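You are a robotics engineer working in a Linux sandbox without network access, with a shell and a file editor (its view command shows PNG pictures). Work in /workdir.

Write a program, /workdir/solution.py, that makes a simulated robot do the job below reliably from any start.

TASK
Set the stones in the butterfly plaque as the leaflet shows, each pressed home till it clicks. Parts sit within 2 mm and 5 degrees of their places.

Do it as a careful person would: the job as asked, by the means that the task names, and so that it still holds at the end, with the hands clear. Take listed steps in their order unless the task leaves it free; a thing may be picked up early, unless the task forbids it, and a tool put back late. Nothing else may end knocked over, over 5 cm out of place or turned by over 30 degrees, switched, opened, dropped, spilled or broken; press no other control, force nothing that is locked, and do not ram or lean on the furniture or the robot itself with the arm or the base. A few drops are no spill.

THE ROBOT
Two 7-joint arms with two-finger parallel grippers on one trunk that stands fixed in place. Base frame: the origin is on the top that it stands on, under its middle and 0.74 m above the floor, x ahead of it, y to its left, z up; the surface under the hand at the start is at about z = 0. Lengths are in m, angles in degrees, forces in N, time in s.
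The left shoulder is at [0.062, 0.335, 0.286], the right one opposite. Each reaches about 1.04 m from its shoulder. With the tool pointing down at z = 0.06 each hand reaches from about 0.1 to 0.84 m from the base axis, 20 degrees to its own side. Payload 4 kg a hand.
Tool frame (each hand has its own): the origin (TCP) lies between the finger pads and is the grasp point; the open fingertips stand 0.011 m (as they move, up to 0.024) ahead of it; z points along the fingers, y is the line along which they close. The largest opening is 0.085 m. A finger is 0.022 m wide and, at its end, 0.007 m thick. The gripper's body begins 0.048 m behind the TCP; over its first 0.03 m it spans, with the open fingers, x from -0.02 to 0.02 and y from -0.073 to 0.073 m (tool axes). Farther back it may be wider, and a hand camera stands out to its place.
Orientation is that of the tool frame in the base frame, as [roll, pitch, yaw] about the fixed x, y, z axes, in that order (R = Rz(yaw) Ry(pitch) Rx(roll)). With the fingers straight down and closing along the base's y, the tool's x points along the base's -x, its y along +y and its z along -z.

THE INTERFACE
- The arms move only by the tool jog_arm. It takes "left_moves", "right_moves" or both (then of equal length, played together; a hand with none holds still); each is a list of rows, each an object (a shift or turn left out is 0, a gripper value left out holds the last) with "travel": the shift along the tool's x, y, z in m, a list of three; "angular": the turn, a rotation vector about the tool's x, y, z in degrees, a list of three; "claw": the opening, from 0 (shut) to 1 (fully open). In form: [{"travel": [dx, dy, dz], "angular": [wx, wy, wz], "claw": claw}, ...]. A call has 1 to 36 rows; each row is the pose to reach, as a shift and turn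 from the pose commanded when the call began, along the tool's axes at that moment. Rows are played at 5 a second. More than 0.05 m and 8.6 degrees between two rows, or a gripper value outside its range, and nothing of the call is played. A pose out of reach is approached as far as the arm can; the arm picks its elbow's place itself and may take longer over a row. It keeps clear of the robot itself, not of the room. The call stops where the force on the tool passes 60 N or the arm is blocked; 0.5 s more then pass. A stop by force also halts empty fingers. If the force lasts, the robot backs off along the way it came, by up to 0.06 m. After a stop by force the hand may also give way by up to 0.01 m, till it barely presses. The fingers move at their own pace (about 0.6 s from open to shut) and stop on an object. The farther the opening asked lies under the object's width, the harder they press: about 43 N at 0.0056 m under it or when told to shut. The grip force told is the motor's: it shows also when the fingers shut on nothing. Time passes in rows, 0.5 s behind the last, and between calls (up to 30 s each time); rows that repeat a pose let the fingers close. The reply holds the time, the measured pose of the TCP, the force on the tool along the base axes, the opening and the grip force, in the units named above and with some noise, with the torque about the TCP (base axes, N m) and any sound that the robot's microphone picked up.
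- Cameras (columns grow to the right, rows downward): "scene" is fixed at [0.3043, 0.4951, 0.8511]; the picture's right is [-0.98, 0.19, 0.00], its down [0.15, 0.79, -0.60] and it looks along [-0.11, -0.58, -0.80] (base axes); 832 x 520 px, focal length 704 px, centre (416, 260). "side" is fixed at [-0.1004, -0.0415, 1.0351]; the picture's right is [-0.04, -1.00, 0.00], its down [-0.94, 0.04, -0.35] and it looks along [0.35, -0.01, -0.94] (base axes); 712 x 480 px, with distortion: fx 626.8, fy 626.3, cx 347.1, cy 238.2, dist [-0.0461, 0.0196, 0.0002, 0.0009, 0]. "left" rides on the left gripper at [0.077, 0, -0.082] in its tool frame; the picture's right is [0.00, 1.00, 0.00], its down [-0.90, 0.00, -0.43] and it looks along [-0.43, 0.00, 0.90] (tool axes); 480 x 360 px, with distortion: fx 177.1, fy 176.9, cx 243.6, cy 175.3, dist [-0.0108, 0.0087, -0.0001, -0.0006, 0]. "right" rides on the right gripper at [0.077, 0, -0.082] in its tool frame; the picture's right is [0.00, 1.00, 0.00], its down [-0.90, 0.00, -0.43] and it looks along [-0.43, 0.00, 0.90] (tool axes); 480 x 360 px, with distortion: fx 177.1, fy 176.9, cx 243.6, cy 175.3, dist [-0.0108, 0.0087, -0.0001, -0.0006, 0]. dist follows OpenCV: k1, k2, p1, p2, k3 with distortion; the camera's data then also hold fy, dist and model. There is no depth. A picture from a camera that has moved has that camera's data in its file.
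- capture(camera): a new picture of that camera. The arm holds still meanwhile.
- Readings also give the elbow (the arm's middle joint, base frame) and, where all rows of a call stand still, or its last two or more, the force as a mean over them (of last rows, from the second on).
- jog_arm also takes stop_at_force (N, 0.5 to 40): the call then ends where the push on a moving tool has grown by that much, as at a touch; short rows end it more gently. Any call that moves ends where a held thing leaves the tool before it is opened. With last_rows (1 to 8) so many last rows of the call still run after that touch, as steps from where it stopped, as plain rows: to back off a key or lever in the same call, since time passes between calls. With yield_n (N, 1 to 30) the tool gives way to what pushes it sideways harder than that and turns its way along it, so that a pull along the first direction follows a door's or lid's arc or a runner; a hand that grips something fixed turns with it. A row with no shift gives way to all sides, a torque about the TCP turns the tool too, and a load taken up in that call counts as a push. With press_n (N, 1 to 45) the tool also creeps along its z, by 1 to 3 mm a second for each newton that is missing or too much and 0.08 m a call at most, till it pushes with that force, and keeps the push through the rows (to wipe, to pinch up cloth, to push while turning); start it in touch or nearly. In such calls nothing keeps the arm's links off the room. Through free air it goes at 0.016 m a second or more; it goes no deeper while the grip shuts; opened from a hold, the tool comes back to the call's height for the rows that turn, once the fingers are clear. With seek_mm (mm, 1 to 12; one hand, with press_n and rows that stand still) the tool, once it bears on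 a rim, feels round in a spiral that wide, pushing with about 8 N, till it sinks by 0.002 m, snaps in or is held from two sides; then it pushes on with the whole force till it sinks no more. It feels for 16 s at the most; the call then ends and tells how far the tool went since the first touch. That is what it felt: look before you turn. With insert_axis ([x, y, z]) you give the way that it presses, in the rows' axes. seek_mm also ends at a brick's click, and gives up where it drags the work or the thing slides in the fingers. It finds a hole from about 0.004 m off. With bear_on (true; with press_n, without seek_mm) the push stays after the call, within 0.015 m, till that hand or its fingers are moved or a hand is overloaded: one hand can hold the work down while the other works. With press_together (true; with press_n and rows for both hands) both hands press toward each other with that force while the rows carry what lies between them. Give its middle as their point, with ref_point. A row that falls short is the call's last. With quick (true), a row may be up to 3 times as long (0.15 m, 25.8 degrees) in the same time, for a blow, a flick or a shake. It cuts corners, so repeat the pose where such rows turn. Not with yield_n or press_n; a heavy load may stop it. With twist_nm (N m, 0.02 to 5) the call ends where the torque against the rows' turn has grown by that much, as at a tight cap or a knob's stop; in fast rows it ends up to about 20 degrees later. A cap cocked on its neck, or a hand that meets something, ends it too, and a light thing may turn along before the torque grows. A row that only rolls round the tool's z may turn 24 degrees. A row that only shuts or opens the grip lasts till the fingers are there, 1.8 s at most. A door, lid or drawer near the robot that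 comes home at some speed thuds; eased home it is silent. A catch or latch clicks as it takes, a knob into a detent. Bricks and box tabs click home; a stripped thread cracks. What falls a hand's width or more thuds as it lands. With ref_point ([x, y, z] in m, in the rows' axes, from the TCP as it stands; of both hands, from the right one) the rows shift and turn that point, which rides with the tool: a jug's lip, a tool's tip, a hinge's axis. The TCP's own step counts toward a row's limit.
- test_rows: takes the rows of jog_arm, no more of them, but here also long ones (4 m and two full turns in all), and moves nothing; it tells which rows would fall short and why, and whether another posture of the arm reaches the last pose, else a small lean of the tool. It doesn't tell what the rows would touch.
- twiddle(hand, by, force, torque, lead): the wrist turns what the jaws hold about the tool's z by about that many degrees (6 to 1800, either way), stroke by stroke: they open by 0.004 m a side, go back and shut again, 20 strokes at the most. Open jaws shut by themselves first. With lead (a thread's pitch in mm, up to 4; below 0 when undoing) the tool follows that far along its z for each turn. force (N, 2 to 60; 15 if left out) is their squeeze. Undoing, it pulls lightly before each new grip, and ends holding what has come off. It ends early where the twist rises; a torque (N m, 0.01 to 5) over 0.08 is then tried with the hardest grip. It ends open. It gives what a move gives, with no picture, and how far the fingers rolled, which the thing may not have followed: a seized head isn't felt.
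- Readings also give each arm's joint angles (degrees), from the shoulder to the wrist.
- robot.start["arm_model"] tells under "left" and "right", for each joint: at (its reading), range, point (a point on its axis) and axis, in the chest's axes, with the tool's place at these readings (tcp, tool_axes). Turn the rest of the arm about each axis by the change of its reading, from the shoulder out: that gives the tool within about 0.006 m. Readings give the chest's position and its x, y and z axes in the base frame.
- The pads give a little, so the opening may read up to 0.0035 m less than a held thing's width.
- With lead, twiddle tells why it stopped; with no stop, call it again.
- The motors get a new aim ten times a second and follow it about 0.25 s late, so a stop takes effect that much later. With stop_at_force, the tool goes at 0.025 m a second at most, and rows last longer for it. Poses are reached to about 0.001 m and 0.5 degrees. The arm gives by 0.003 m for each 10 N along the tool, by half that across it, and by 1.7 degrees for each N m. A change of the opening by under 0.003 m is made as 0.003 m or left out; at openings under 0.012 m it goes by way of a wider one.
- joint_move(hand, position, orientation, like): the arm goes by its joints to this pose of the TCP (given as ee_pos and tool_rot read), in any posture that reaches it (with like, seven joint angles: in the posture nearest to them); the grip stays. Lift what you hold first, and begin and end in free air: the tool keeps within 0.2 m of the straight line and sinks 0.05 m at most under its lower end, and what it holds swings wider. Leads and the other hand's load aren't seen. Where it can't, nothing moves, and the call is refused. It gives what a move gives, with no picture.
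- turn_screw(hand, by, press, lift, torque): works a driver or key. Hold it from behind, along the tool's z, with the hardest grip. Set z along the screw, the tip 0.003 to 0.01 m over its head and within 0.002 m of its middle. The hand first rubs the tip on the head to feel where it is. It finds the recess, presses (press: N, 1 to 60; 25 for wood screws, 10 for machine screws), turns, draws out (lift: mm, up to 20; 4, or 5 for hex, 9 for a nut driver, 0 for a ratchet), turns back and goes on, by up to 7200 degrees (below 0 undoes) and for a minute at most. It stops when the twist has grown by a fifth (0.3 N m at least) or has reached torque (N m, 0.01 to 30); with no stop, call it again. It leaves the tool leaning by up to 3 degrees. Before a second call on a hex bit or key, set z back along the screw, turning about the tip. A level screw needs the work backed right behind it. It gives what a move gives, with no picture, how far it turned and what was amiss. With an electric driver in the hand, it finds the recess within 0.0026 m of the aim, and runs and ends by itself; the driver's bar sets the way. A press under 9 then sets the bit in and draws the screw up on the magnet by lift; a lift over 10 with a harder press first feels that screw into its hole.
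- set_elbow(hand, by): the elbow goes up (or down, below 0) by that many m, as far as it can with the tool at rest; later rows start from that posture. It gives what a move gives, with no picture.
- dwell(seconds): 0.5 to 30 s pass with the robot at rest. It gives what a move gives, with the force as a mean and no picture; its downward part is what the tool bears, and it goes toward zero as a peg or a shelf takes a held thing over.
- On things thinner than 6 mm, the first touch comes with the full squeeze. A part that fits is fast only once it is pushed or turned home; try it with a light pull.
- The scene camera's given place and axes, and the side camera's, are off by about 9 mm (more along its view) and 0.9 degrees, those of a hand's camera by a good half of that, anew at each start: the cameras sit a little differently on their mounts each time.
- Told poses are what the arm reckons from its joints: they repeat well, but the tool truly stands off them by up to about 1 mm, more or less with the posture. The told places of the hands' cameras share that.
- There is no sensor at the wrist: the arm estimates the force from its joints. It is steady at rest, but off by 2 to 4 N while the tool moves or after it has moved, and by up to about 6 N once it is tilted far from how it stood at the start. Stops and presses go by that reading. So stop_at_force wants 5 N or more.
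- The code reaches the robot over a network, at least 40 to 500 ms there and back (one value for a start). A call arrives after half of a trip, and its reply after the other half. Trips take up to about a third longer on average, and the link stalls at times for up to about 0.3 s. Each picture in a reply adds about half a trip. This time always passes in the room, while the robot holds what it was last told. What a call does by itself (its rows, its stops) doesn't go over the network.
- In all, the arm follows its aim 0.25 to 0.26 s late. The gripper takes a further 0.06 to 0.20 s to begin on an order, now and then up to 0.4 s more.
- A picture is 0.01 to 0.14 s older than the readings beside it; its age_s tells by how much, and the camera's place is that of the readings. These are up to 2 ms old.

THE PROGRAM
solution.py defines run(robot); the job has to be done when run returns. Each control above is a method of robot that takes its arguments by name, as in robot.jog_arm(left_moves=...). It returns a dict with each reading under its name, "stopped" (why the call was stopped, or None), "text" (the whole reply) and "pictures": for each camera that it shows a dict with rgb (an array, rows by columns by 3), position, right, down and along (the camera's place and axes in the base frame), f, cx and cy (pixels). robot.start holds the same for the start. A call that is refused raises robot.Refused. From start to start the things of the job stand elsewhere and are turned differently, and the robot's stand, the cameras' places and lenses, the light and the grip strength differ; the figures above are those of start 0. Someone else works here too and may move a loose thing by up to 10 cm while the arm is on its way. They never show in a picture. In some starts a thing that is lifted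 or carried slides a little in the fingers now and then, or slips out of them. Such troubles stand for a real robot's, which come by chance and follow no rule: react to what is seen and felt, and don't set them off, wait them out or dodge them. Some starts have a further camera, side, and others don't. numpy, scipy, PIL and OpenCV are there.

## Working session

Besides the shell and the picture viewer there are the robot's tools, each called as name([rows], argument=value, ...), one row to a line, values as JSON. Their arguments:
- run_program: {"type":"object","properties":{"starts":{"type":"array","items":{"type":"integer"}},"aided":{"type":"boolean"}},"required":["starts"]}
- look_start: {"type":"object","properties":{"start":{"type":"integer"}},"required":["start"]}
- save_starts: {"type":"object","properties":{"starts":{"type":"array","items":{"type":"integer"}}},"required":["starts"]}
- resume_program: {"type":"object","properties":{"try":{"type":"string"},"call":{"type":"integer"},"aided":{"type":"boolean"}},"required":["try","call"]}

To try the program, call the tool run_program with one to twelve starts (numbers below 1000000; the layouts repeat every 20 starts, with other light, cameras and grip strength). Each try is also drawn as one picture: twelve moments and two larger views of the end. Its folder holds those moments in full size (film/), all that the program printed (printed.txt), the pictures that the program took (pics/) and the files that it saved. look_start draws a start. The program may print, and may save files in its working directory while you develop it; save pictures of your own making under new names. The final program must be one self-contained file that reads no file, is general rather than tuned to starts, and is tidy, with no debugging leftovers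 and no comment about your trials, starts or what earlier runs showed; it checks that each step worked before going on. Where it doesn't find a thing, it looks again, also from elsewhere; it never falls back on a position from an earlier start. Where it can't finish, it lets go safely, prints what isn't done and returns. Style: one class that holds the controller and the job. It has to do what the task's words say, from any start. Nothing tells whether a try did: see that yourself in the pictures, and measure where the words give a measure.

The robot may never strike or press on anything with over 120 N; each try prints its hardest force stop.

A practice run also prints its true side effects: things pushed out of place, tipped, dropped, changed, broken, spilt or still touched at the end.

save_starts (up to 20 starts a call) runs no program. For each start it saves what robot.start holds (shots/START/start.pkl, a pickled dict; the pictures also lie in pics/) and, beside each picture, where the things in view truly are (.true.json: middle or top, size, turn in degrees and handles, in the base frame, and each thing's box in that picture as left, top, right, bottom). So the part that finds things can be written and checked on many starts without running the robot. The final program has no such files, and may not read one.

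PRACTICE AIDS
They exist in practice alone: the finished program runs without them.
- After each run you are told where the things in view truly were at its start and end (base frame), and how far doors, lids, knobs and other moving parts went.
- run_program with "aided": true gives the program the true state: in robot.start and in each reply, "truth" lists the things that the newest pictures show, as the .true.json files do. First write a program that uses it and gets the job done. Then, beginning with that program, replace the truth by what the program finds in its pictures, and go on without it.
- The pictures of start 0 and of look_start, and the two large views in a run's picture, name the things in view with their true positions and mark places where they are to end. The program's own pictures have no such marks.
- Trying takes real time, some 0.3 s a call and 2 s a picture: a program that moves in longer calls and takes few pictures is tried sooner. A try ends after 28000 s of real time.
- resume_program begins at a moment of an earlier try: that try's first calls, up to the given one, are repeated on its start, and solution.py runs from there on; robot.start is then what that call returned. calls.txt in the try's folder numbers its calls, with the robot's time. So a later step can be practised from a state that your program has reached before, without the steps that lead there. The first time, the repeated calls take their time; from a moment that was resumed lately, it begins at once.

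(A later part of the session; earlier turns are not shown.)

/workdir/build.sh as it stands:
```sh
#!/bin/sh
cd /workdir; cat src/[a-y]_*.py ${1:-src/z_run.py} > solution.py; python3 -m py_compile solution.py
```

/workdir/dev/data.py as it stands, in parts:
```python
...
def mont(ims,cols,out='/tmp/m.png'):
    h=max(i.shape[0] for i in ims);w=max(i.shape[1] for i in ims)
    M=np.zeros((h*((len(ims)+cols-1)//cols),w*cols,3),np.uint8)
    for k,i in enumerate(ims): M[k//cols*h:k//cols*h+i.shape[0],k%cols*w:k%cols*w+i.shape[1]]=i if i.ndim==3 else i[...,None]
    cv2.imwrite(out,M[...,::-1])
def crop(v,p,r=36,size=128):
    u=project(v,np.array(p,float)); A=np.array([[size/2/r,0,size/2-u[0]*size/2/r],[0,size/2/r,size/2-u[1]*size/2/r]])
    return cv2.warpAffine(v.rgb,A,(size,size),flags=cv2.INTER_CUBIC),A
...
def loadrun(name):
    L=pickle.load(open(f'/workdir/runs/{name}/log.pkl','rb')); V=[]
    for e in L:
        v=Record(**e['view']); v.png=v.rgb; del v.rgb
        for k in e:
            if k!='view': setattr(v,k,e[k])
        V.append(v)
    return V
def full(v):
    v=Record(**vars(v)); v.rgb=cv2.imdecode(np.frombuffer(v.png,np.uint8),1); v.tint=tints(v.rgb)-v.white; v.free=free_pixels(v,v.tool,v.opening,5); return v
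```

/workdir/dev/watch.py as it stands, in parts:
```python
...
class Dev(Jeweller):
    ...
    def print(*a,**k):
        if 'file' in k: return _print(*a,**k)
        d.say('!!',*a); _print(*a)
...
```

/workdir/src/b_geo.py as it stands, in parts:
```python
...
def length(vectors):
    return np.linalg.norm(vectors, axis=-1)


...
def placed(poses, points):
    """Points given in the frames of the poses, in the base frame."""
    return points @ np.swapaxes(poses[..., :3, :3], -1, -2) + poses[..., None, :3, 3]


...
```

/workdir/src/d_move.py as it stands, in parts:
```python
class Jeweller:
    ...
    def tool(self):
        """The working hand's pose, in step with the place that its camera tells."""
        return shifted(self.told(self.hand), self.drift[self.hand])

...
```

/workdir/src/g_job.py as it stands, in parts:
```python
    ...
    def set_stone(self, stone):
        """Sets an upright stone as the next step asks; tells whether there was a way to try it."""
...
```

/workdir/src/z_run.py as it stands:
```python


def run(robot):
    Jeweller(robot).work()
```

```bash
cd /workdir && ./build.sh dev/watch.py
```

```text
(no output)
```

run_program(starts=[40,41,42,43,44,45,46,47,48,49], aided=true)

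```text
start 40: the program ran to its end; ended at 1813 s after 967 calls; force stops 0; side effects: none; picture: runs/012_start40/film.png
truly, at the start (base frame, m): black round stone middle [0.329, 0.08, 0.008], turned -124.0 degrees; orange oval stone middle [0.188, 0.202, 0.008], turned -78.0 degrees; orange oval stone middle [0.309, -0.256, 0.013], turned 107.0 degrees; teal round stone middle [0.252, 0.161, 0.018], turned 25.0 degrees; pink round stone middle [0.168, 0.082, 0.018], turned 179.0 degrees; purple square stone middle [0.238, 0.113, 0.018], turned -166.0 degrees; white round stone middle [0.114, 0.184, 0.008], turned -69.0 degrees; teal round stone middle [0.167, -0.294, 0.018], turned -57.0 degrees; pink round stone middle [0.241, -0.198, 0.008], turned 2.0 degrees; purple square stone middle [0.155, -0.349, 0.009], turned 150.0 degrees; white round stone middle [0.131, -0.219, 0.008], turned 174.0 degrees; butterfly plaque leaflet middle [0.494, 0.024, 0.133], turned -86.0 degrees; stone board middle [0.22, -0.275, 0.005], turned -90.0 degrees; stone board middle [0.22, 0.135, 0.005], turned -90.0 degrees; butterfly plaque middle [0.231, -0.07, 0.027], turned -90.0 degrees; setting block middle [0.23, -0.07, 0.015], turned -90.0 degrees
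truly, at the end (base frame, m): black round stone middle [0.28, -0.071, 0.034], turned -100.0 degrees; orange oval stone middle [0.24, -0.071, 0.034], turned -91.0 degrees; orange oval stone middle [0.194, -0.071, 0.034], turned -91.0 degrees; teal round stone middle [0.257, -0.029, 0.034], turned 41.0 degrees; pink round stone middle [0.281, -0.147, 0.034], turned 129.0 degrees; purple square stone middle [0.207, -0.035, 0.034], turned -180.0 degrees; white round stone middle [0.177, -0.015, 0.034], turned 50.0 degrees; teal round stone middle [0.257, -0.113, 0.034], turned 9.0 degrees; pink round stone middle [0.281, 0.005, 0.034], turned 56.0 degrees; purple square stone middle [0.207, -0.107, 0.034], turned 0.0 degrees; white round stone middle [0.177, -0.127, 0.034], turned -104.0 degrees
Step 2: the orange stone has slid in the fingers
Step 7: the left hand did not arrive
Step 7: the purple stone has slid in the fingers
Trying another way: the left hand did not arrive
All the stones are set.

start 41: the program ran to its end; ended at 1552 s after 708 calls; force stops 0; side effects: none; picture: runs/012_start41/film.png
truly, at the start (base frame, m): black round stone middle [0.371, 0.007, 0.008], turned -178.0 degrees; orange oval stone middle [0.244, 0.032, 0.018], turned 66.0 degrees; orange oval stone middle [0.442, -0.35, 0.009], turned -153.0 degrees; teal round stone middle [0.407, 0.148, 0.013], turned -127.0 degrees; pink round stone middle [0.313, 0.139, 0.018], turned -64.0 degrees; purple square stone middle [0.365, 0.062, 0.018], turned -127.0 degrees; white round stone middle [0.329, 0.084, 0.018], turned 39.0 degrees; teal round stone middle [0.346, -0.273, 0.018], turned 77.0 degrees; pink round stone middle [0.302, -0.349, 0.018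], turned -14.0 degrees; purple square stone middle [0.241, -0.268, 0.018], turned 48.0 degrees; white round stone middle [0.24, -0.391, 0.008], turned 85.0 degrees; headscarf middle [0.488, -0.618, 0.026], its own corners [[0.567, -0.563, 0.005], [0.534, -0.639, 0.012], [0.444, -0.758, 0.003], [0.41, -0.57, 0.001]], 26% lying open; butterfly plaque leaflet middle [0.591, -0.15, 0.133], turned -92.0 degrees; butterfly plaque middle [0.331, -0.12, 0.027], turned -90.0 degrees; setting block middle [0.33, -0.12, 0.015], turned -90.0 degrees; stone board middle [0.32, -0.325, 0.005], turned -90.0 degrees
truly, at the end (base frame, m): black round stone middle [0.38, -0.12, 0.034], turned -65.0 degrees; orange oval stone middle [0.294, -0.121, 0.034], turned 91.0 degrees; orange oval stone middle [0.34, -0.12, 0.034], turned 90.0 degrees; teal round stone middle [0.358, -0.162, 0.034], turned -150.0 degrees; pink round stone middle [0.38, -0.044, 0.034], turned -110.0 degrees; purple square stone middle [0.307, -0.157, 0.034], turned -89.0 degrees; white round stone middle [0.276, -0.065, 0.034], turned 29.0 degrees; teal round stone middle [0.357, -0.078, 0.034], turned 80.0 degrees; pink round stone middle [0.382, -0.196, 0.034], turned 67.0 degrees; purple square stone middle [0.307, -0.085, 0.034], turned 91.0 degrees; white round stone middle [0.278, -0.177, 0.034], turned 127.0 degrees
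Step 3: the right arm found no way
Step 3: the right arm found no way
Step 3: the right arm found no way
Step 3: the right arm found no way
Step 3: the right arm found no way
Step 3: the right arm found no way
Step 3: the right arm found no way
Step 3: the right arm found no way
Step 3: the right arm found no way
Step 7: the purple stone has slid in the fingers
All the stones are set.

start 42: the program ran to its end; ended at 1638 s after 1022 calls; force stops 0; side effects: none; picture: runs/012_start42/film.png
truly, at the start (base frame, m): black round stone middle [0.427, 0.086, 0.008], turned 144.0 degrees; orange oval stone middle [0.4, 0.215, 0.008], turned -101.0 degrees; orange oval stone middle [0.368, -0.33, 0.018], turned -147.0 degrees; teal round stone middle [0.268, 0.169, 0.018], turned -180.0 degrees; pink round stone middle [0.262, 0.095, 0.018], turned 74.0 degrees; purple square stone middle [0.363, 0.111, 0.018], turned 25.0 degrees; white round stone middle [0.423, 0.137, 0.008], turned -152.0 degrees; teal round stone middle [0.409, -0.247, 0.013], turned 99.0 degrees; pink round stone middle [0.303, -0.208, 0.008], turned 131.0 degrees; purple square stone middle [0.345, -0.259, 0.018], turned 83.0 degrees; white round stone middle [0.213, -0.258, 0.008], turned 108.0 degrees; headscarf middle [0.488, -0.568, 0.026], its own corners [[0.567, -0.513, 0.005], [0.534, -0.589, 0.012], [0.444, -0.707, 0.003], [0.41, -0.52, 0.001]], 26% lying open; butterfly plaque leaflet middle [0.587, -0.055, 0.133], turned -86.0 degrees; butterfly plaque middle [0.331, -0.07, 0.027], turned -90.0 degrees; stone board middle [0.32, -0.275, 0.005], turned -90.0 degrees; setting block middle [0.33, -0.07, 0.015], turned -90.0 degrees
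truly, at the end (base frame, m): black round stone middle [0.38, -0.07, 0.034], turned -19.0 degrees; orange oval stone middle [0.34, -0.07, 0.034], turned -90.0 degrees; orange oval stone middle [0.294, -0.07, 0.034], turned -91.0 degrees; teal round stone middle [0.357, -0.112, 0.034], turned 176.0 degrees; pink round stone middle [0.381, -0.146, 0.034], turned 146.0 degrees; purple square stone middle [0.307, -0.034, 0.034], turned -1.0 degrees; white round stone middle [0.277, -0.126, 0.034], turned -15.0 degrees; teal round stone middle [0.357, -0.028, 0.034], turned 103.0 degrees; pink round stone middle [0.381, 0.006, 0.034], turned 104.0 degrees; purple square stone middle [0.307, -0.106, 0.034], turned 180.0 degrees; white round stone middle [0.277, -0.014, 0.034], turned 158.0 degrees
Step 7: the purple stone has slid in the fingers
Step 7: the purple stone has slid in the fingers
Step 10: the left arm was stopped on its way
All the stones are set.

start 43: the program ran to its end; ended at 1390 s after 757 calls; force stops 0; side effects: none; picture: runs/012_start43/film.png
truly, at the start (base frame, m): black round stone middle [0.262, 0.215, 0.018], turned 61.0 degrees; orange oval stone middle [0.132, 0.301, 0.008], turned -60.0 degrees; orange oval stone middle [0.288, -0.267, 0.008], turned 101.0 degrees; teal round stone middle [0.312, 0.187, 0.013], turned -58.0 degrees; pink round stone middle [0.131, 0.247, 0.008], turned 149.0 degrees; purple square stone middle [0.231, 0.249, 0.018], turned 74.0 degrees; white round stone middle [0.229, 0.287, 0.018], turned -172.0 degrees; teal round stone middle [0.221, -0.182, 0.018], turned -91.0 degrees; pink round stone middle [0.31, -0.192, 0.008], turned -41.0 degrees; purple square stone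 middle [0.125, -0.228, 0.008], turned -61.0 degrees; white round stone middle [0.196, -0.109, 0.008], turned -24.0 degrees; butterfly plaque leaflet middle [0.482, 0.088, 0.133], turned -98.0 degrees; butterfly plaque middle [0.231, 0.03, 0.027], turned -90.0 degrees; stone board middle [0.22, -0.175, 0.005], turned -90.0 degrees; setting block middle [0.23, 0.03, 0.015], turned -90.0 degrees
truly, at the end (base frame, m): black round stone middle [0.28, 0.029, 0.034], turned 82.0 degrees; orange oval stone middle [0.194, 0.029, 0.034], turned -90.0 degrees; orange oval stone middle [0.24, 0.029, 0.034], turned 91.0 degrees; teal round stone middle [0.257, -0.013, 0.034], turned 114.0 degrees; pink round stone middle [0.28, -0.047, 0.034], turned 175.0 degrees; purple square stone middle [0.207, 0.065, 0.034], turned 0.0 degrees; white round stone middle [0.176, -0.027, 0.034], turned 121.0 degrees; teal round stone middle [0.257, 0.071, 0.034], turned -109.0 degrees; pink round stone middle [0.281, 0.105, 0.034], turned 17.0 degrees; purple square stone middle [0.207, -0.007, 0.034], turned 0.0 degrees; white round stone middle [0.177, 0.085, 0.034], turned 15.0 degrees
Step 1: the left arm found no way
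Step 1: the left arm found no way
Step 1: the left arm found no way
Step 1: the left arm found no way
Step 1: the left arm found no way
Step 5: the teal stone is not where it was seen
Step 10: the white stone has slid in the fingers
All the stones are set.

start 44: the program ran to its end; ended at 1944 s after 919 calls; force stops 0; side effects: none; picture: runs/012_start44/film.png
truly, at the start (base frame, m): black round stone middle [0.349, 0.158, 0.008], turned 162.0 degrees; orange oval stone middle [0.369, 0.271, 0.018], turned 70.0 degrees; orange oval stone middle [0.206, -0.146, 0.008], turned -28.0 degrees; teal round stone middle [0.32, 0.261, 0.018], turned -90.0 degrees; pink round stone middle [0.299, 0.193, 0.018], turned -126.0 degrees; purple square stone middle [0.417, 0.219, 0.009], turned -52.0 degrees; white round stone middle [0.26, 0.158, 0.008], turned 98.0 degrees; teal round stone middle [0.309, -0.241, 0.013], turned 106.0 degrees; pink round stone middle [0.321, -0.101, 0.008], turned -7.0 degrees; purple square stone middle [0.396, -0.185, 0.018], turned -54.0 degrees; white round stone middle [0.25, -0.12, 0.018], turned 97.0 degrees; butterfly plaque leaflet middle [0.597, -0.012, 0.133], turned -87.0 degrees; stone board middle [0.32, 0.235, 0.005], turned -90.0 degrees; stone board middle [0.32, -0.175, 0.005], turned -90.0 degrees; butterfly plaque middle [0.331, 0.03, 0.027], turned -90.0 degrees; setting block middle [0.33, 0.03, 0.015], turned -90.0 degrees
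truly, at the end (base frame, m): black round stone middle [0.349, 0.158, 0.008], turned 162.0 degrees; orange oval stone middle [0.307, -0.008, 0.036], turned 0.0 degrees; orange oval stone middle [0.341, 0.03, 0.034], turned 91.0 degrees; teal round stone middle [0.32, 0.261, 0.018], turned -90.0 degrees; pink round stone middle [0.299, 0.193, 0.018], turned -126.0 degrees; purple square stone middle [0.417, 0.219, 0.009], turned -52.0 degrees; white round stone middle [0.26, 0.158, 0.008], turned 98.0 degrees; teal round stone middle [0.309, -0.241, 0.013], turned 106.0 degrees; pink round stone middle [0.321, -0.101, 0.008], turned -7.0 degrees; purple square stone middle [0.396, -0.185, 0.018], turned -54.0 degrees; white round stone middle [0.25, -0.12, 0.018], turned 97.0 degrees
Step 1: the left hand did not arrive
Step 2: the left hand did not arrive
Step 2: the orange stone is not where it was seen
Step 2: the orange stone is not where it was seen
Step 2: the orange stone is not where it was seen
Step 2: the orange stone is not where it was seen
Step 2: the orange stone is not where it was seen
Step 2: the orange stone is not where it was seen
Step 2: the orange stone is not where it was seen
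Step 2: the orange stone is not where it was seen
Step 2: the orange stone is not where it was seen
Step 2: the orange stone is not where it was seen
Step 2: the orange stone is not where it was seen
Step 2: the orange stone is not where it was seen
Step 2: the orange stone is not where it was seen
Step 2: the orange stone is not where it was seen
Step 2: the orange stone is not where it was seen
Not set: orange, black, teal, teal, purple, purple, pink, pink, white, white

start 45: the program ran to its end; ended at 1173 s after 605 calls; force stops 0; side effects: none; picture: runs/012_start45/film.png
truly, at the start (base frame, m): black round stone middle [0.346, 0.13, 0.018], turned -108.0 degrees; orange oval stone middle [0.334, 0.097, 0.018], turned -91.0 degrees; orange oval stone middle [0.21, -0.207, 0.009], turned 0.0 degrees; teal round stone middle [0.229, 0.191, 0.018], turned 62.0 degrees; pink round stone middle [0.261, 0.1, 0.018], turned 74.0 degrees; purple square stone middle [0.314, 0.142, 0.018], turned -88.0 degrees; white round stone middle [0.354, 0.194, 0.008], turned 23.0 degrees; teal round stone middle [0.19, -0.33, 0.018], turned 120.0 degrees; pink round stone middle [0.284, -0.222, 0.018], turned -137.0 degrees; purple square stone middle [0.244, -0.292, 0.018], turned -80.0 degrees; white round stone middle [0.355, -0.316, 0.008], turned -48.0 degrees; butterfly plaque leaflet middle [0.539, 0.056, 0.133], turned -93.0 degrees; stone board middle [0.263, -0.279, 0.005], turned -86.0 degrees; stone board middle [0.276, 0.136, 0.005], turned -98.0 degrees; butterfly plaque middle [0.281, -0.07, 0.027], turned -90.0 degrees; setting block middle [0.28, -0.07, 0.015], turned -90.0 degrees
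truly, at the end (base frame, m): black round stone middle [0.33, -0.071, 0.034], turned -137.0 degrees; orange oval stone middle [0.244, -0.071, 0.034], turned -90.0 degrees; orange oval stone middle [0.29, -0.071, 0.034], turned 90.0 degrees; teal round stone middle [0.307, -0.029, 0.034], turned 4.0 degrees; pink round stone middle [0.331, 0.005, 0.034], turned 57.0 degrees; purple square stone middle [0.257, -0.035, 0.034], turned -90.0 degrees; white round stone middle [0.227, -0.015, 0.034], turned -99.0 degrees; teal round stone middle [0.307, -0.113, 0.034], turned 78.0 degrees; pink round stone middle [0.331, -0.147, 0.034], turned -126.0 degrees; purple square stone middle [0.257, -0.107, 0.034], turned -90.0 degrees; white round stone middle [0.227, -0.127, 0.034], turned -3.0 degrees
Step 2: the orange stone has slid in the fingers
All the stones are set.

start 46: the program ran to its end; ended at 1308 s after 700 calls; force stops 0; side effects: none; picture: runs/012_start46/film.png
truly, at the start (base frame, m): black round stone middle [0.321, 0.222, 0.018], turned 141.0 degrees; orange oval stone middle [0.443, 0.223, 0.009], turned 74.0 degrees; orange oval stone middle [0.259, -0.155, 0.018], turned 92.0 degrees; teal round stone middle [0.409, 0.177, 0.013], turned -87.0 degrees; pink round stone middle [0.192, 0.198, 0.008], turned -90.0 degrees; purple square stone middle [0.287, 0.247, 0.018], turned -11.0 degrees; white round stone middle [0.226, 0.274, 0.008], turned -92.0 degrees; teal round stone middle [0.365, -0.216, 0.018], turned -87.0 degrees; pink round stone middle [0.284, -0.197, 0.018], turned 3.0 degrees; purple square stone middle [0.291, -0.118, 0.018], turned -66.0 degrees; white round stone middle [0.23, -0.247, 0.008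], turned 166.0 degrees; butterfly plaque leaflet middle [0.577, -0.029, 0.133], turned -81.0 degrees; stone board middle [0.307, -0.165, 0.005], turned -85.0 degrees; butterfly plaque middle [0.331, 0.03, 0.027], turned -90.0 degrees; setting block middle [0.33, 0.03, 0.015], turned -90.0 degrees; stone board middle [0.32, 0.235, 0.005], turned -90.0 degrees
truly, at the end (base frame, m): black round stone middle [0.381, 0.03, 0.034], turned 91.0 degrees; orange oval stone middle [0.341, 0.03, 0.034], turned -89.0 degrees; orange oval stone middle [0.295, 0.03, 0.034], turned 90.0 degrees; teal round stone middle [0.358, -0.012, 0.034], turned -120.0 degrees; pink round stone middle [0.382, -0.046, 0.034], turned 57.0 degrees; purple square stone middle [0.308, -0.006, 0.034], turned -1.0 degrees; white round stone middle [0.278, -0.026, 0.034], turned 9.0 degrees; teal round stone middle [0.358, 0.072, 0.034], turned -113.0 degrees; pink round stone middle [0.382, 0.106, 0.034], turned 10.0 degrees; purple square stone middle [0.308, 0.066, 0.034], turned -90.0 degrees; white round stone middle [0.278, 0.086, 0.034], turned 103.0 degrees
Step 7: the purple stone has slid in the fingers
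Step 7: the purple stone has slid in the fingers
All the stones are set.

start 47: the program ran to its end; ended at 1726 s after 1017 calls; force stops 0; side effects: none; picture: runs/012_start47/film.png
truly, at the start (base frame, m): black round stone middle [0.272, 0.214, 0.008], turned -174.0 degrees; orange oval stone middle [0.259, 0.087, 0.018], turned 4.0 degrees; orange oval stone middle [0.229, -0.262, 0.011], turned -9.0 degrees; teal round stone middle [0.279, 0.16, 0.018], turned -105.0 degrees; pink round stone middle [0.211, 0.172, 0.008], turned -137.0 degrees; purple square stone middle [0.395, 0.11, 0.018], turned 75.0 degrees; white round stone middle [0.353, 0.098, 0.018], turned -164.0 degrees; teal round stone middle [0.409, -0.278, 0.013], turned 100.0 degrees; pink round stone middle [0.433, -0.191, 0.008], turned 132.0 degrees; purple square stone middle [0.215, -0.314, 0.009], turned 0.0 degrees; white round stone middle [0.321, -0.289, 0.018], turned 37.0 degrees; butterfly plaque leaflet middle [0.578, 0.041, 0.133], turned -97.0 degrees; stone board middle [0.319, 0.143, 0.005], turned -82.0 degrees; butterfly plaque middle [0.331, -0.07, 0.027], turned -90.0 degrees; setting block middle [0.33, -0.07, 0.015], turned -90.0 degrees; stone board middle [0.32, -0.275, 0.005], turned -90.0 degrees
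truly, at the end (base frame, m): black round stone middle [0.38, -0.071, 0.034], turned 147.0 degrees; orange oval stone middle [0.294, -0.071, 0.034], turned 90.0 degrees; orange oval stone middle [0.34, -0.071, 0.034], turned 91.0 degrees; teal round stone middle [0.357, -0.113, 0.034], turned -99.0 degrees; pink round stone middle [0.381, -0.147, 0.034], turned -97.0 degrees; purple square stone middle [0.307, -0.035, 0.034], turned 90.0 degrees; white round stone middle [0.277, -0.015, 0.034], turned -177.0 degrees; teal round stone middle [0.357, -0.029, 0.034], turned 55.0 degrees; pink round stone middle [0.381, 0.005, 0.034], turned -153.0 degrees; purple square stone middle [0.307, -0.107, 0.034], turned 90.0 degrees; white round stone middle [0.277, -0.127, 0.034], turned 18.0 degrees
Step 6: the left arm was stopped on its way
Step 7: the left arm was stopped on its way
Step 7: the purple stone has slid in the fingers
All the stones are set.

start 48: the program ran to its end; ended at 1441 s after 788 calls; force stops 0; side effects: none; picture: runs/012_start48/film.png
truly, at the start (base frame, m): black round stone middle [0.228, 0.25, 0.018], turned 132.0 degrees; orange oval stone middle [0.301, 0.219, 0.009], turned 61.0 degrees; orange oval stone middle [0.312, -0.235, 0.009], turned 91.0 degrees; teal round stone middle [0.281, 0.26, 0.018], turned 166.0 degrees; pink round stone middle [0.188, 0.235, 0.018], turned -129.0 degrees; purple square stone middle [0.114, 0.283, 0.008], turned 21.0 degrees; white round stone middle [0.225, 0.192, 0.018], turned -84.0 degrees; teal round stone middle [0.126, -0.206, 0.013], turned -118.0 degrees; pink round stone middle [0.208, -0.212, 0.018], turned 42.0 degrees; purple square stone middle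 [0.123, -0.113, 0.009], turned -34.0 degrees; white round stone middle [0.194, -0.11, 0.008], turned -178.0 degrees; butterfly plaque leaflet middle [0.48, -0.015, 0.133], turned -82.0 degrees; stone board middle [0.209, 0.239, 0.005], turned -101.0 degrees; butterfly plaque middle [0.231, 0.03, 0.027], turned -90.0 degrees; stone board middle [0.217, -0.18, 0.005], turned -89.0 degrees; setting block middle [0.23, 0.03, 0.015], turned -90.0 degrees
truly, at the end (base frame, m): black round stone middle [0.281, 0.03, 0.034], turned 147.0 degrees; orange oval stone middle [0.241, 0.03, 0.034], turned 91.0 degrees; orange oval stone middle [0.195, 0.03, 0.034], turned 91.0 degrees; teal round stone middle [0.258, 0.072, 0.034], turned 86.0 degrees; pink round stone middle [0.282, 0.106, 0.034], turned 150.0 degrees; purple square stone middle [0.208, -0.006, 0.034], turned 90.0 degrees; white round stone middle [0.178, -0.026, 0.034], turned -117.0 degrees; teal round stone middle [0.258, -0.012, 0.034], turned -63.0 degrees; pink round stone middle [0.282, -0.046, 0.034], turned -17.0 degrees; purple square stone middle [0.208, 0.066, 0.034], turned -90.0 degrees; white round stone middle [0.178, 0.086, 0.034], turned 16.0 degrees
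Step 3: the black stone is not where it was seen
Step 7: the purple stone has slid in the fingers
All the stones are set.

start 49: the program ran to its end; ended at 2366 s after 1293 calls; force stops 0; side effects: none; picture: runs/012_start49/film.png
truly, at the start (base frame, m): black round stone middle [0.293, 0.107, 0.008], turned -147.0 degrees; orange oval stone middle [0.351, 0.137, 0.018], turned 144.0 degrees; orange oval stone middle [0.363, -0.144, 0.008], turned -100.0 degrees; teal round stone middle [0.231, 0.226, 0.013], turned 35.0 degrees; pink round stone middle [0.408, 0.219, 0.008], turned -33.0 degrees; purple square stone middle [0.346, 0.207, 0.018], turned -76.0 degrees; white round stone middle [0.318, 0.252, 0.008], turned 29.0 degrees; teal round stone middle [0.264, -0.321, 0.008], turned 164.0 degrees; pink round stone middle [0.39, -0.269, 0.018], turned 150.0 degrees; purple square stone middle [0.31, -0.193, 0.018], turned 130.0 degrees; white round stone middle [0.41, -0.24, 0.008], turned 83.0 degrees; stone board middle [0.32, 0.185, 0.005], turned -90.0 degrees; butterfly plaque leaflet middle [0.582, -0.125, 0.133], turned -86.0 degrees; butterfly plaque middle [0.331, -0.02, 0.027], turned -90.0 degrees; setting block middle [0.33, -0.02, 0.015], turned -90.0 degrees; stone board middle [0.317, -0.225, 0.005], turned -94.0 degrees
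truly, at the end (base frame, m): black round stone middle [0.381, -0.02, 0.034], turned -63.0 degrees; orange oval stone middle [0.341, -0.02, 0.034], turned 90.0 degrees; orange oval stone middle [0.295, -0.02, 0.034], turned -89.0 degrees; teal round stone middle [0.358, -0.062, 0.034], turned 12.0 degrees; pink round stone middle [0.382, -0.096, 0.034], turned -37.0 degrees; purple square stone middle [0.308, -0.056, 0.034], turned -180.0 degrees; white round stone middle [0.278, -0.076, 0.034], turned -19.0 degrees; teal round stone middle [0.358, 0.022, 0.034], turned 158.0 degrees; pink round stone middle [0.382, 0.056, 0.034], turned 153.0 degrees; purple square stone middle [0.308, 0.016, 0.034], turned -180.0 degrees; white round stone middle [0.278, 0.036, 0.034], turned -158.0 degrees
Step 1: a finger met something on the way to the orange stone
Step 1: the right arm found no way
Step 2: the left hand did not arrive
Step 3: the right arm was stopped on its way
Step 6: the purple stone has slid in the fingers
Step 6: the right hand did not arrive
Step 6: the purple stone has slid in the fingers
Step 7: the purple stone has slid in the fingers
Step 7: the purple stone has slid in the fingers
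Step 7: the purple stone has slid in the fingers
Step 7: the purple stone has slid in the fingers
Step 9: the pink stone has slid in the fingers
All the stones are set.
```

```bash
cd /workdir; sed -n 1,48p runs/012_start44/log.txt | grep -v "heard: snap" | cut -c1-215
```

```text
  26   57.9 cal right [ -1.   -2.   -4.4  -6.2  -2.3 -16.5] plaque [330.2  30.1] -0.0 leaflet [499.  -23.7]
  42   92.1 cal left [-3.2 -3.3 -0.8 -5.7  1.4 -6.5] plaque [332.7  30.1] -0.0 leaflet [499.  -23.7]
  63  129.3 survey False 2 boards te(321,260)2.5 te(311,-241)1.9 pu(397,-184)2.9 pu(417,218)2.3 pi(321,-100)3.6 pi(300,192)2.7 or(207,-145)3.6 or(370,270)2.1 wh(250,-119)2.7 wh(261,157)2.2 bl(350,158)1.4
  70  161.3 measure orange pics 23-25 left [ 207.8 -145.7    7.5] tilt 180 score 0.79 lead 0.29 TRUE ora err [ 1.8  0.3 -0.5] tilt 180
  70  161.3 pick left head -29 lean -23 slope -0 alpha 158 w 26.0 gap 8 u 1.6 v -0.5 cost 4.61
  75  173.9   descend [-0.7 -0.3  0.4] [ 0.5 -0.4  0.4] None
  77  176.6   located [ 0.7 -0.7  0. ] score 0.26 TRUE ora err [ 2.5 -0.4 -0.5] tilt 180 opening 25.9
  82  190.8   descend [ 0.6 -0.9  1.3] [1.1 0.2 3. ] None
  82  190.8   let go at [ 331.  -150.5   34.5] lean 60 tilt 97 opening 25.9
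  95  212.2 measure orange pics 27-29 left [ 351.8 -150.    18.7] tilt 90 score 0.70 lead 0.24 TRUE ora err [ 1.8 -1.  -0.3] tilt 90
  95  212.2 pick left head 1 lean -15 slope 0 alpha 75 w 26.0 gap 8 u 3.2 v 2.5 cost 1.45
 101  224.6   descend [ 0.7  0.1 -0.1] [ 2.1 -0.4  1.3] None
 103  227.3   located [ 1.  -0.3  0. ] score 0.29 TRUE ora err [ 2.8 -1.3 -0.3] tilt 90 opening 25.7
 108  240.6   descend [-0.  -0.   1.8] [-1.1  3.   5.7] None
 108  240.6   let go at [ 334.8 -149.6   36.3] lean 60 tilt 15 opening 25.7
 130  279.6 measure orange pics 31-37 left [ 348.6 -149.8   18.4] tilt 0 score 0.57 lead 0.28 tw 4.5 TRUE ora err [ 1.6 -0.8  0.4] tilt 0 dyaw -0.1
 130  279.6 pick left head -101 lean 0 slope 0 alpha 0 w 18.0 gap 8 u 0.0 v 2.5 cost 0.13
 135  290.4   descend [ 0.4 -0.3  0.3] [0.8 0.5 1.3] None
 137  291.8 STOP jog_arm stopped in row 3 (left hand): the held thing left the tool; the commanded pose is now the measured one
 137  292.9   located [0.3 0.  0. ] score 0.40 TRUE ora err [ 1.9 -0.8  0.4] tilt 0 dyaw -0.1 opening 0.0
 137  292.9 !! Step 1: the left hand did not arrive
 137  292.9   let go at [ 349.9 -150.6   76.4] lean 0 tilt 0 opening 0.0
 179  356.5 survey True 2 boards te(321,260)2.4 te(311,-241)2.2 pu(417,218)2.4 pu(398,-184)2.1 pi(322,-100)3.9 pi(300,192)2.4 or(349,-151)2.2 or(369,272)2.0 wh(251,-119)2.8 wh(261,157)2.7 bl(350,157)1.5
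 196  414.7 measure orange pics 56-62 left [ 350.7 -150.9   18.4] tilt 0 score 0.47 lead 0.25 tw 8.8 TRUE ora err [1.7 0.1 0.4] tilt 0 dyaw -0.9
 196  414.7 pick left head -99 lean 0 slope 0 alpha 0 w 18.0 gap 8 u 0.0 v 2.5 cost 0.23
 201  424.0   descend [ 0.  -0.5 -0.2] [-0.3  1.4  0.4] None
 203  426.7   located [ 0.  -1.3  0. ] score 0.40 TRUE ora err [ 1.7 -1.3  0.4] tilt 0 dyaw -0.9 opening 18.1
 207  435.6   aim pic 64 head -180 seat moved [ 0.  -0.7  0. ] share 0.99 n 183 in hand [0. 0. 0.] score 0.06 TRUE ora err [ 0.7 -0.6 -0.1] tilt 0 dyaw -0.9
 209  440.2   touch 1.0 [0. 0.] [0.3 0.4 1.5]
 216  447.2   press True 6/0.0 12/-0.1 17/-0.1 24/-0.2 28/-0.3 33/-1.3 4/-1.3 [-0.2  1.1  3.7]
 216  447.2   let go at [341.   30.1  55.6] lean -0 tilt 0 opening 18.1
 220  451.4   SET pic 65 score 0.27 [ 0.1  1.9 -0.3] TRUE ora err [ 0.8 -0.1  0. ] tilt 0 dyaw -1.1
 235  482.4 measure orange pics 66-72 left [370.5 271.2  17.7] tilt 0 score 0.50 lead 0.24 tw -7.0 TRUE ora err [ 1.5  0.2 -0.3] tilt 0 dyaw 1.3
 235  482.4 pick left head -19 lean 0 slope 0 alpha 0 w 18.0 gap 8 u 0.0 v 2.5 cost 0.10
 240  492.0   descend [-0.1  0.1  0.3] [0.4 0.5 1.2] None
 242  494.5   located [0.7 0.  0. ] score 0.38 TRUE ora err [ 2.2  0.2 -0.3] tilt 0 dyaw 1.3 opening 18.1
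 243  494.5 STOP jog_arm stopped in row 8 (left hand): the held thing left the tool; the commanded pose is now the measured one
 243  496.6 !! Step 2: the left hand did not arrive
 243  496.6   let go at [295.4  30.3  92.3] lean 0 tilt 0 opening 0.0
 285  554.9 survey True 2 boards te(321,260)2.6 te(311,-240)2.1 pu(418,218)3.0 pu(396,-185)1.5 pi(322,-100)4.2 pi(301,192)2.6 or(308,-8)1.5 wh(251,-119)2.7 wh(260,157)2.6 bl(351,158)1.6
 290  593.5 measure orange pics 91-92 left [308.9  -8.7  34. ] tilt 90 None TRUE ora err [ 0.9  0.3 -2. ] tilt 90
 290  593.5 !! Step 2: the orange stone is not where it was seen
 329  651.5 survey True 2 boards te(321,261)2.5 te(311,-240)2.4 pu(397,-184)1.9 pu(417,218)1.7 pi(322,-100)3.9 pi(300,193)2.7 or(384,-42)1.3 wh(260,157)3.6 wh(251,-119)2.7 bl(351,157)1.6
 334  684.6 measure orange pics 110-111 left [384.7 -42.8  32.8] tilt 0 None TRUE ora err [ 76.7 -33.8  -3.1] tilt 90
 334  684.6 !! Step 2: the orange stone is not where it was seen
 373  744.9 survey True 2 boards te(321,260)2.6 te(311,-241)2.1 pu(418,218)2.0 pu(398,-184)1.6 pi(322,-100)4.0 pi(300,193)3.1 or(279,-22)1.4 wh(261,157)2.9 wh(250,-119)2.4 bl(351,157)1.6
 377  778.4 measure orange pics 129-130 left [279.4 -22.7  33. ] tilt 0 None TRUE ora err [-28.6 -13.7  -3. ] tilt 90
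```

```bash
cd /workdir && grep -h -B1 "has slid" runs/012_*/log.txt | grep "aim pic" | cut -c1-200; echo; grep -B1 "did not arrive" runs/012_*/log.txt | cut -c6-230 | grep -v "^$"
```

```text
 195  392.6   aim pic 54 head 0 seat moved [-1.  -0.1 -0.1] share 0.99 n 176 in hand [0. 0. 0.] score 0.14 TRUE ora err [0.2 0.8 0.4] tilt 0 dyaw -0.7
 628 1181.0   aim pic 160 head 90 seat moved [-0.1 -0.6  0.1] share 1.00 n 156 in hand [0. 0. 0.] score 0.18 TRUE pur err [ 0.1 -1.1  0.8] tilt 0 dyaw 0.3
 480 1094.4   aim pic 125 head 90 seat moved [ 0.2 -0.3  0.3] share 0.99 n 151 in hand [0. 0. 0.] score 0.19 TRUE pur err [0.3 0.6 0.6] tilt 0 dyaw -0.1
 629  993.9   aim pic 111 head 90 seat moved [ 0.1 -0.1  0.1] share 1.00 n 150 in hand [0. 0. 0.] score 0.18 TRUE pur err [ 0.6  0.3 -0.2] tilt 0 dyaw -0.2
 695 1104.0   aim pic 133 head 90 seat moved [-0.2 -1.2 -0.1] share 1.00 n 147 in hand [0. 0. 0.] score 0.19 TRUE pur err [0.5 0.1 0.2] tilt 0 dyaw -0.2
 645 1197.3   aim pic 151 head -45 seat moved [-0.1 -2.2  0.7] share 1.00 n 135 in hand [0. 0. 0.] score 0.18 TRUE whi err [ 0.2 -0.7  0.5] tilt 0
 185  403.7   aim pic 49 head 0 seat moved [-0.3 -0.3  0.1] share 0.99 n 175 in hand [0. 0. 0.] score 0.13 TRUE ora err [ 0.8 -0.7  0.1] tilt 0 dyaw 0.2
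 348  649.5   aim pic 81 head 90 seat moved [ 0.7 -0.2 -0.1] share 1.00 n 161 in hand [0. 0. 0.] score 0.15 TRUE pur err [ 0.8  1.2 -0. ] tilt 0 dyaw -0.9
 410  760.9   aim pic 103 head 89 seat moved [ 0.2 -1.  -0.1] share 1.00 n 159 in hand [0. 0. 0.] score 0.17 TRUE pur err [ 0.4 -0.  -0. ] tilt 0 dyaw -0.6
 709 1198.7   aim pic 141 head 90 seat moved [ 0.7  0.2 -0.1] share 1.00 n 154 in hand [0. 0. 0.] score 0.22 TRUE pur err [-0.5  2.3  0.4] tilt 0 dyaw 0.1
 536 1010.6   aim pic 125 head 90 seat moved [-1.1 -0.  -0.3] share 1.00 n 150 in hand [0. 0. 0.] score 0.25 TRUE pur err [-0.3  0.5 -0.4] tilt 1 dyaw -0.9
 650 1280.0   aim pic 181 head 0 seat moved [-0.  -0.4 -0.5] share 0.99 n 173 in hand [0. 0. 0.] score 0.12 TRUE pur err [ 1.2  1.  -0.5] tilt 0 dyaw -0.6
 712 1386.1   aim pic 203 head 0 seat moved [-0.1 -1.1  0.3] share 0.99 n 173 in hand [0. 0. 0.] score 0.17 TRUE pur err [ 1.5  0.8 -0.1] tilt 0 dyaw 0.3
 807 1547.5   aim pic 231 head 90 seat moved [-0.   0.2  0.1] share 1.00 n 165 in hand [0. 0. 0.] score 0.15 TRUE pur err [ 0.5  0.7 -0. ] tilt 0 dyaw 0.5
 866 1642.2   aim pic 253 head 0 seat moved [-0.2 -0.9  0.4] share 0.91 n 160 in hand [0. 0. 0.] score 0.19 TRUE pur err [0.8 0.8 1.2] tilt 0 dyaw 0.4
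 931 1752.0   aim pic 275 head 90 seat moved [ 0.3 -1.   0.2] share 1.00 n 164 in hand [0. 0. 0.] score 0.12 TRUE pur err [0.9 2.2 0.5] tilt 0 dyaw -0.2
 994 1858.7   aim pic 297 head 90 seat moved [ 0.3 -1.   0.5] share 0.99 n 166 in hand [0. 0. 0.] score 0.17 TRUE pur err [1.1 2.1 0.6] tilt 0 dyaw 0.3
1132 2088.8   aim pic 336 head 120 seat moved [ 0.1 -0.1  0.1] share 0.99 n 114 in hand [0. 0. 0.] score 0.14 TRUE pin err [ 1.2 -0.1  0.1] tilt 0

012_start40/log.txt- 517  966.7   located [-0.3 -0.7  0. ] score 0.62 TRUE pur err [-0.1 -1.3  0.2] tilt 90 opening 26.4
012_start40/log.txt: 517  966.7 !! Step 7: the left hand did not arrive
012_start40/log.txt- 936 1746.0 SHORT m can: row 11 (row 11: the arm would meet the robot's body; short by 0.005 m and 9.0 degrees) right_ee_pos: [0.3944, -0.4378, 0.5377] right_tool_rot: [179.7, -4
012_start40/log.txt: 936 1749.2 !! Trying another way: the left hand did not arrive
012_start44/log.txt- 137  292.9   located [0.3 0.  0. ] score 0.40 TRUE ora err [ 1.9 -0.8  0.4] tilt 0 dyaw -0.1 opening 0.0
012_start44/log.txt: 137  292.9 !! Step 1: the left hand did not arrive
012_start44/log.txt- 243  494.5 STOP jog_arm stopped in row 8 (left hand): the held thing left the tool; the commanded pose is now the measured one
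012_start44/log.txt: 243  496.6 !! Step 2: the left hand did not arrive
012_start49/log.txt- 255  520.0 STOP jog_arm stopped in row 4 (left hand): the held thing left the tool; the commanded pose is now the measured one
012_start49/log.txt: 255  522.2 !! Step 2: the left hand did not arrive
012_start49/log.txt- 653 1283.9 STOP jog_arm stopped in row 3 (right hand): the held thing left the tool; the commanded pose is now the measured one
012_start49/log.txt: 653 1284.9 !! Step 6: the right hand did not arrive
```

```bash
cd /workdir && cat > /tmp/v.py <<'EOF'
exec(open('/workdir/dev/data.py').read())
V=loadrun('012_start44'); ims=[]
for i in (91,92):
    v=full(V[i]); ims.append(crop(v,[.308,-.008,.034],90,400)[0])
for i in range(74,91):
    v=full(V[i]); d=length(v.camera[:3,3]-[.308,-.008,.034])
    if d<.24 and len(ims)<3: ims.append(crop(v,[.308,-.008,.034],70,400)[0])
for r,i in (('40',54),('40',160),('43',151)):
    v=full(loadrun('012_start'+r)[i]); ims.append(crop(v,placed(v.tool,np.array([[0,0,.025]]))[0],50,400)[0])
mont(ims,3)
EOF
python3 /tmp/v.py; grep -h "aim pic" runs/012_*/log.txt | python3 -c "
import sys,re,numpy as np
for l in sys.stdin:
    m=re.search(r'in hand \[(.*?)\] score (\S+) TRUE \w+ err \[(.*?)\] tilt (\d+)',l); e=np.array(m[3].split(),float); h=np.array(m[1].split(),float)
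    if np.abs(e).max()>2.6 or int(m[4])>1 or np.abs(h).max()>0: print(l.strip()[:170])
"
```

```text
372  735.4   aim pic 103 head 180 seat moved [ 1.3 -2.2  0. ] share 1.00 n 221 in hand [-2.  0. -0.] score 0.18 TRUE bla err [ 0.1 -0.6 -0.5] tilt 1
177  435.7   aim pic 52 head -0 seat moved [-0.6 -0.1 -0.1] share 0.99 n 175 in hand [ 2. -0.  0.] score 0.20 TRUE ora err [-2.9 -0.   0.2] tilt 1 dyaw -1.4
226  420.6   aim pic 60 head 180 seat moved [-0.8 -0.1  0.1] share 0.99 n 197 in hand [0. 0. 0.] score 0.05 TRUE bla err [1.9 0.7 1.8] tilt 180
424  815.3   aim pic 111 head 120 seat moved [-0.2  0.9  0.5] share 1.00 n 155 in hand [0. 0. 0.] score 0.29 TRUE tea err [ 1.  -2.9 -0. ] tilt 0
140  327.6   aim pic 39 head -180 seat moved [-0.2 -1.7 -0.1] share 0.99 n 178 in hand [0. 0. 0.] score 0.09 TRUE ora err [ 3.4 -0.8  1.3] tilt 0 dyaw 0.0
413  663.3   aim pic 66 head -179 seat moved [ 0.6 -2.6  0.4] share 0.99 n 181 in hand [-1.5 -0.  -0. ] score 0.15 TRUE bla err [-2.3 -1.6  1.1] tilt 0
```

View /tmp/m.png

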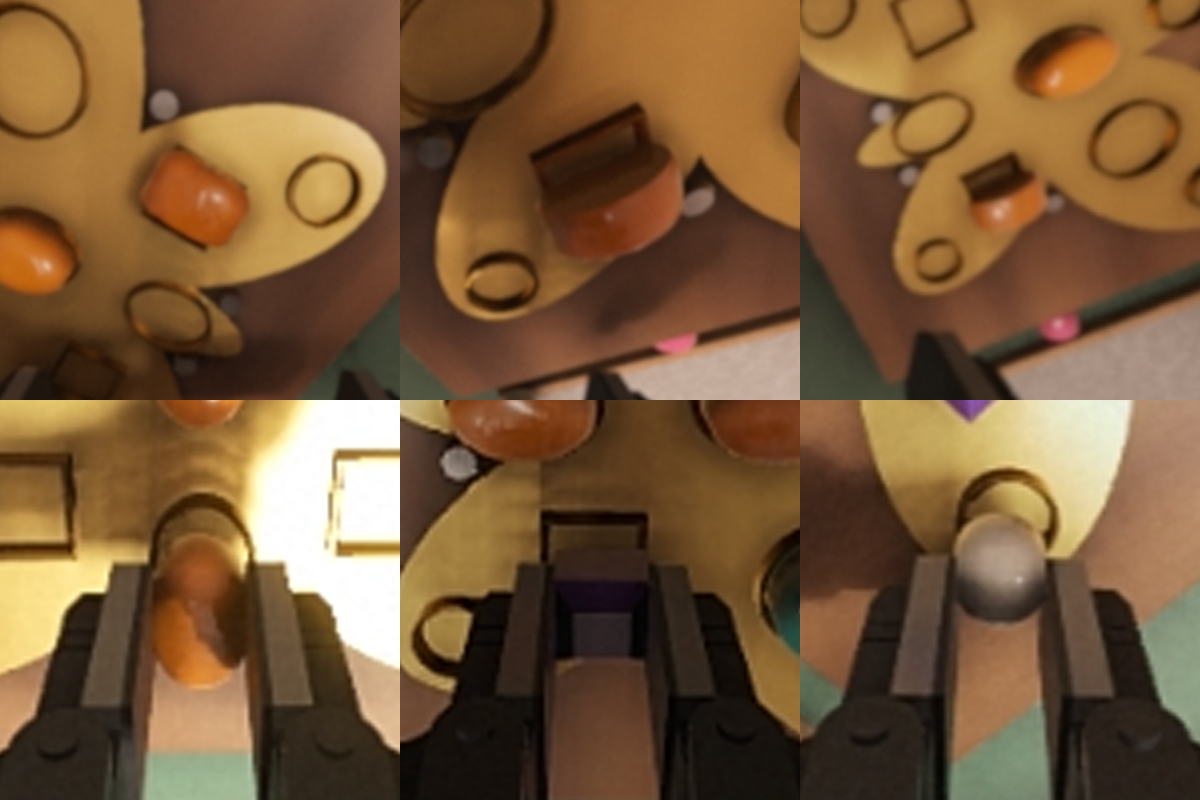

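```bash
cd /workdir && cat > /tmp/v.py <<'EOF'
exec(open('/workdir/dev/data.py').read())
E=[]
for run in sorted(glob.glob('/workdir/runs/01[02]_start*/log.pkl')):
    name=run.split('/')[-2]; V=loadrun(name); L=open(run[:-3]+'txt').read().split('\n')
    for i,v in enumerate(V):
        if v.tag[0]=='aim' and v.held:
            P=v.tool@np.linalg.inv(v.held['grip']); T=[t for t in v.truth if t['name'].endswith(' stone')]
            if not T: continue
            t=min(T,key=lambda t:length(P[:3,3]-t['centre'])); pl=[t for t in v.truth if t['name']=='butterfly plaque'][0]
            # frame offset from the plaque as refitted (next picture's record)
            nxt=V[min(i+1,len(V)-1)].plaque; off=(nxt[:3,3]-pl['centre'])*[1,1,0]
            e=(np.array(t['centre'])+off-P[:3,3])@v.tool[:3,:3]*1e3; E.append(e)
            k=[j for j,l in enumerate(L) if 'aim pic %d '%i in l][0]; tc=[]
            for l in L[k+1:]:
                if 'touch' in l: tc.append(l.split()[3])
                elif 'press' in l: tc.append(l.split()[3][0])
                elif 'heard' not in l: break
            if np.abs(e).max()>1.9 or len(tc)>2: print(name[-2:],i,v.held['kind'],e,'tilt',t.get('tilt'),'op %.1f'%(v.opening*1e3),' '.join(tc))
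E=np.array(E); print(len(E),np.median(E,0),E.std(0))
EOF
python3 /tmp/v.py
```

```text
31 33 orange [-2.04  0.12  0.77] tilt 0 op 18.1 1.9 T
31 160 black [ 1.34 -0.03  0.26] tilt 0 op 15.5 5.1 5.3 2.0 T
41 113 teal [-1.12  0.   -0.69] tilt 0 op 25.9 4.1 0.9 T
42 60 black [ 1.14 -0.52  1.84] tilt 180 op 16.1 1.2 F 0.1 F -0.6 F 0.0 F 0.0 F -0.8 F 0.7 F 0.2 F 0.8 F -0.7 F 0.0 F -0.7 F
42 82 black [-1.44 -0.31  1.67] tilt 0 op 15.7 6.2 3.3 T
43 86 teal [-0.49 -0.96  0.51] tilt 0 op 25.7 4.6 1.3 T
45 39 orange [ 2.67 -0.18  1.32] tilt 0 op 17.9 5.1 5.1 2.2 T
45 88 teal [-1.92  0.03  1.01] tilt 0 op 26.0 1.8 T
47 46 orange [-0.07  0.24  0.15] tilt 0 op 17.8 0.7 F -1.0 F -0.8 F 1.8 F -1.1 F -1.0 F -1.0 F -1.3 F -1.1 F -1.1 F -1.1 F -1.1 F
47 66 black [-2.46  0.03  1.11] tilt 0 op 15.7 2.3 T
47 77 teal [-1.07 -0.25  0.69] tilt 0 op 25.9 5.1 2.0 T
47 83 teal [-1.13  0.55  1.66] tilt 0 op 25.9 3.4 2.4 T
47 163 purple [-0.01  0.43  1.55] tilt 0 op 17.8 3.2 3.1 6.1 6.2 5.1 3.0 T
47 177 pink [0.83 0.19 2.18] tilt 0 op 15.7 3.2 6.3 3.0 T
48 89 teal [-1.02  0.12  0.68] tilt 1 op 25.9 4.9 1.9 T
49 148 black [-0.52  0.04  1.93] tilt 0 op 15.5 2.2 T
143 [-0.28  0.04  0.47] [0.89 0.5  0.56]
```

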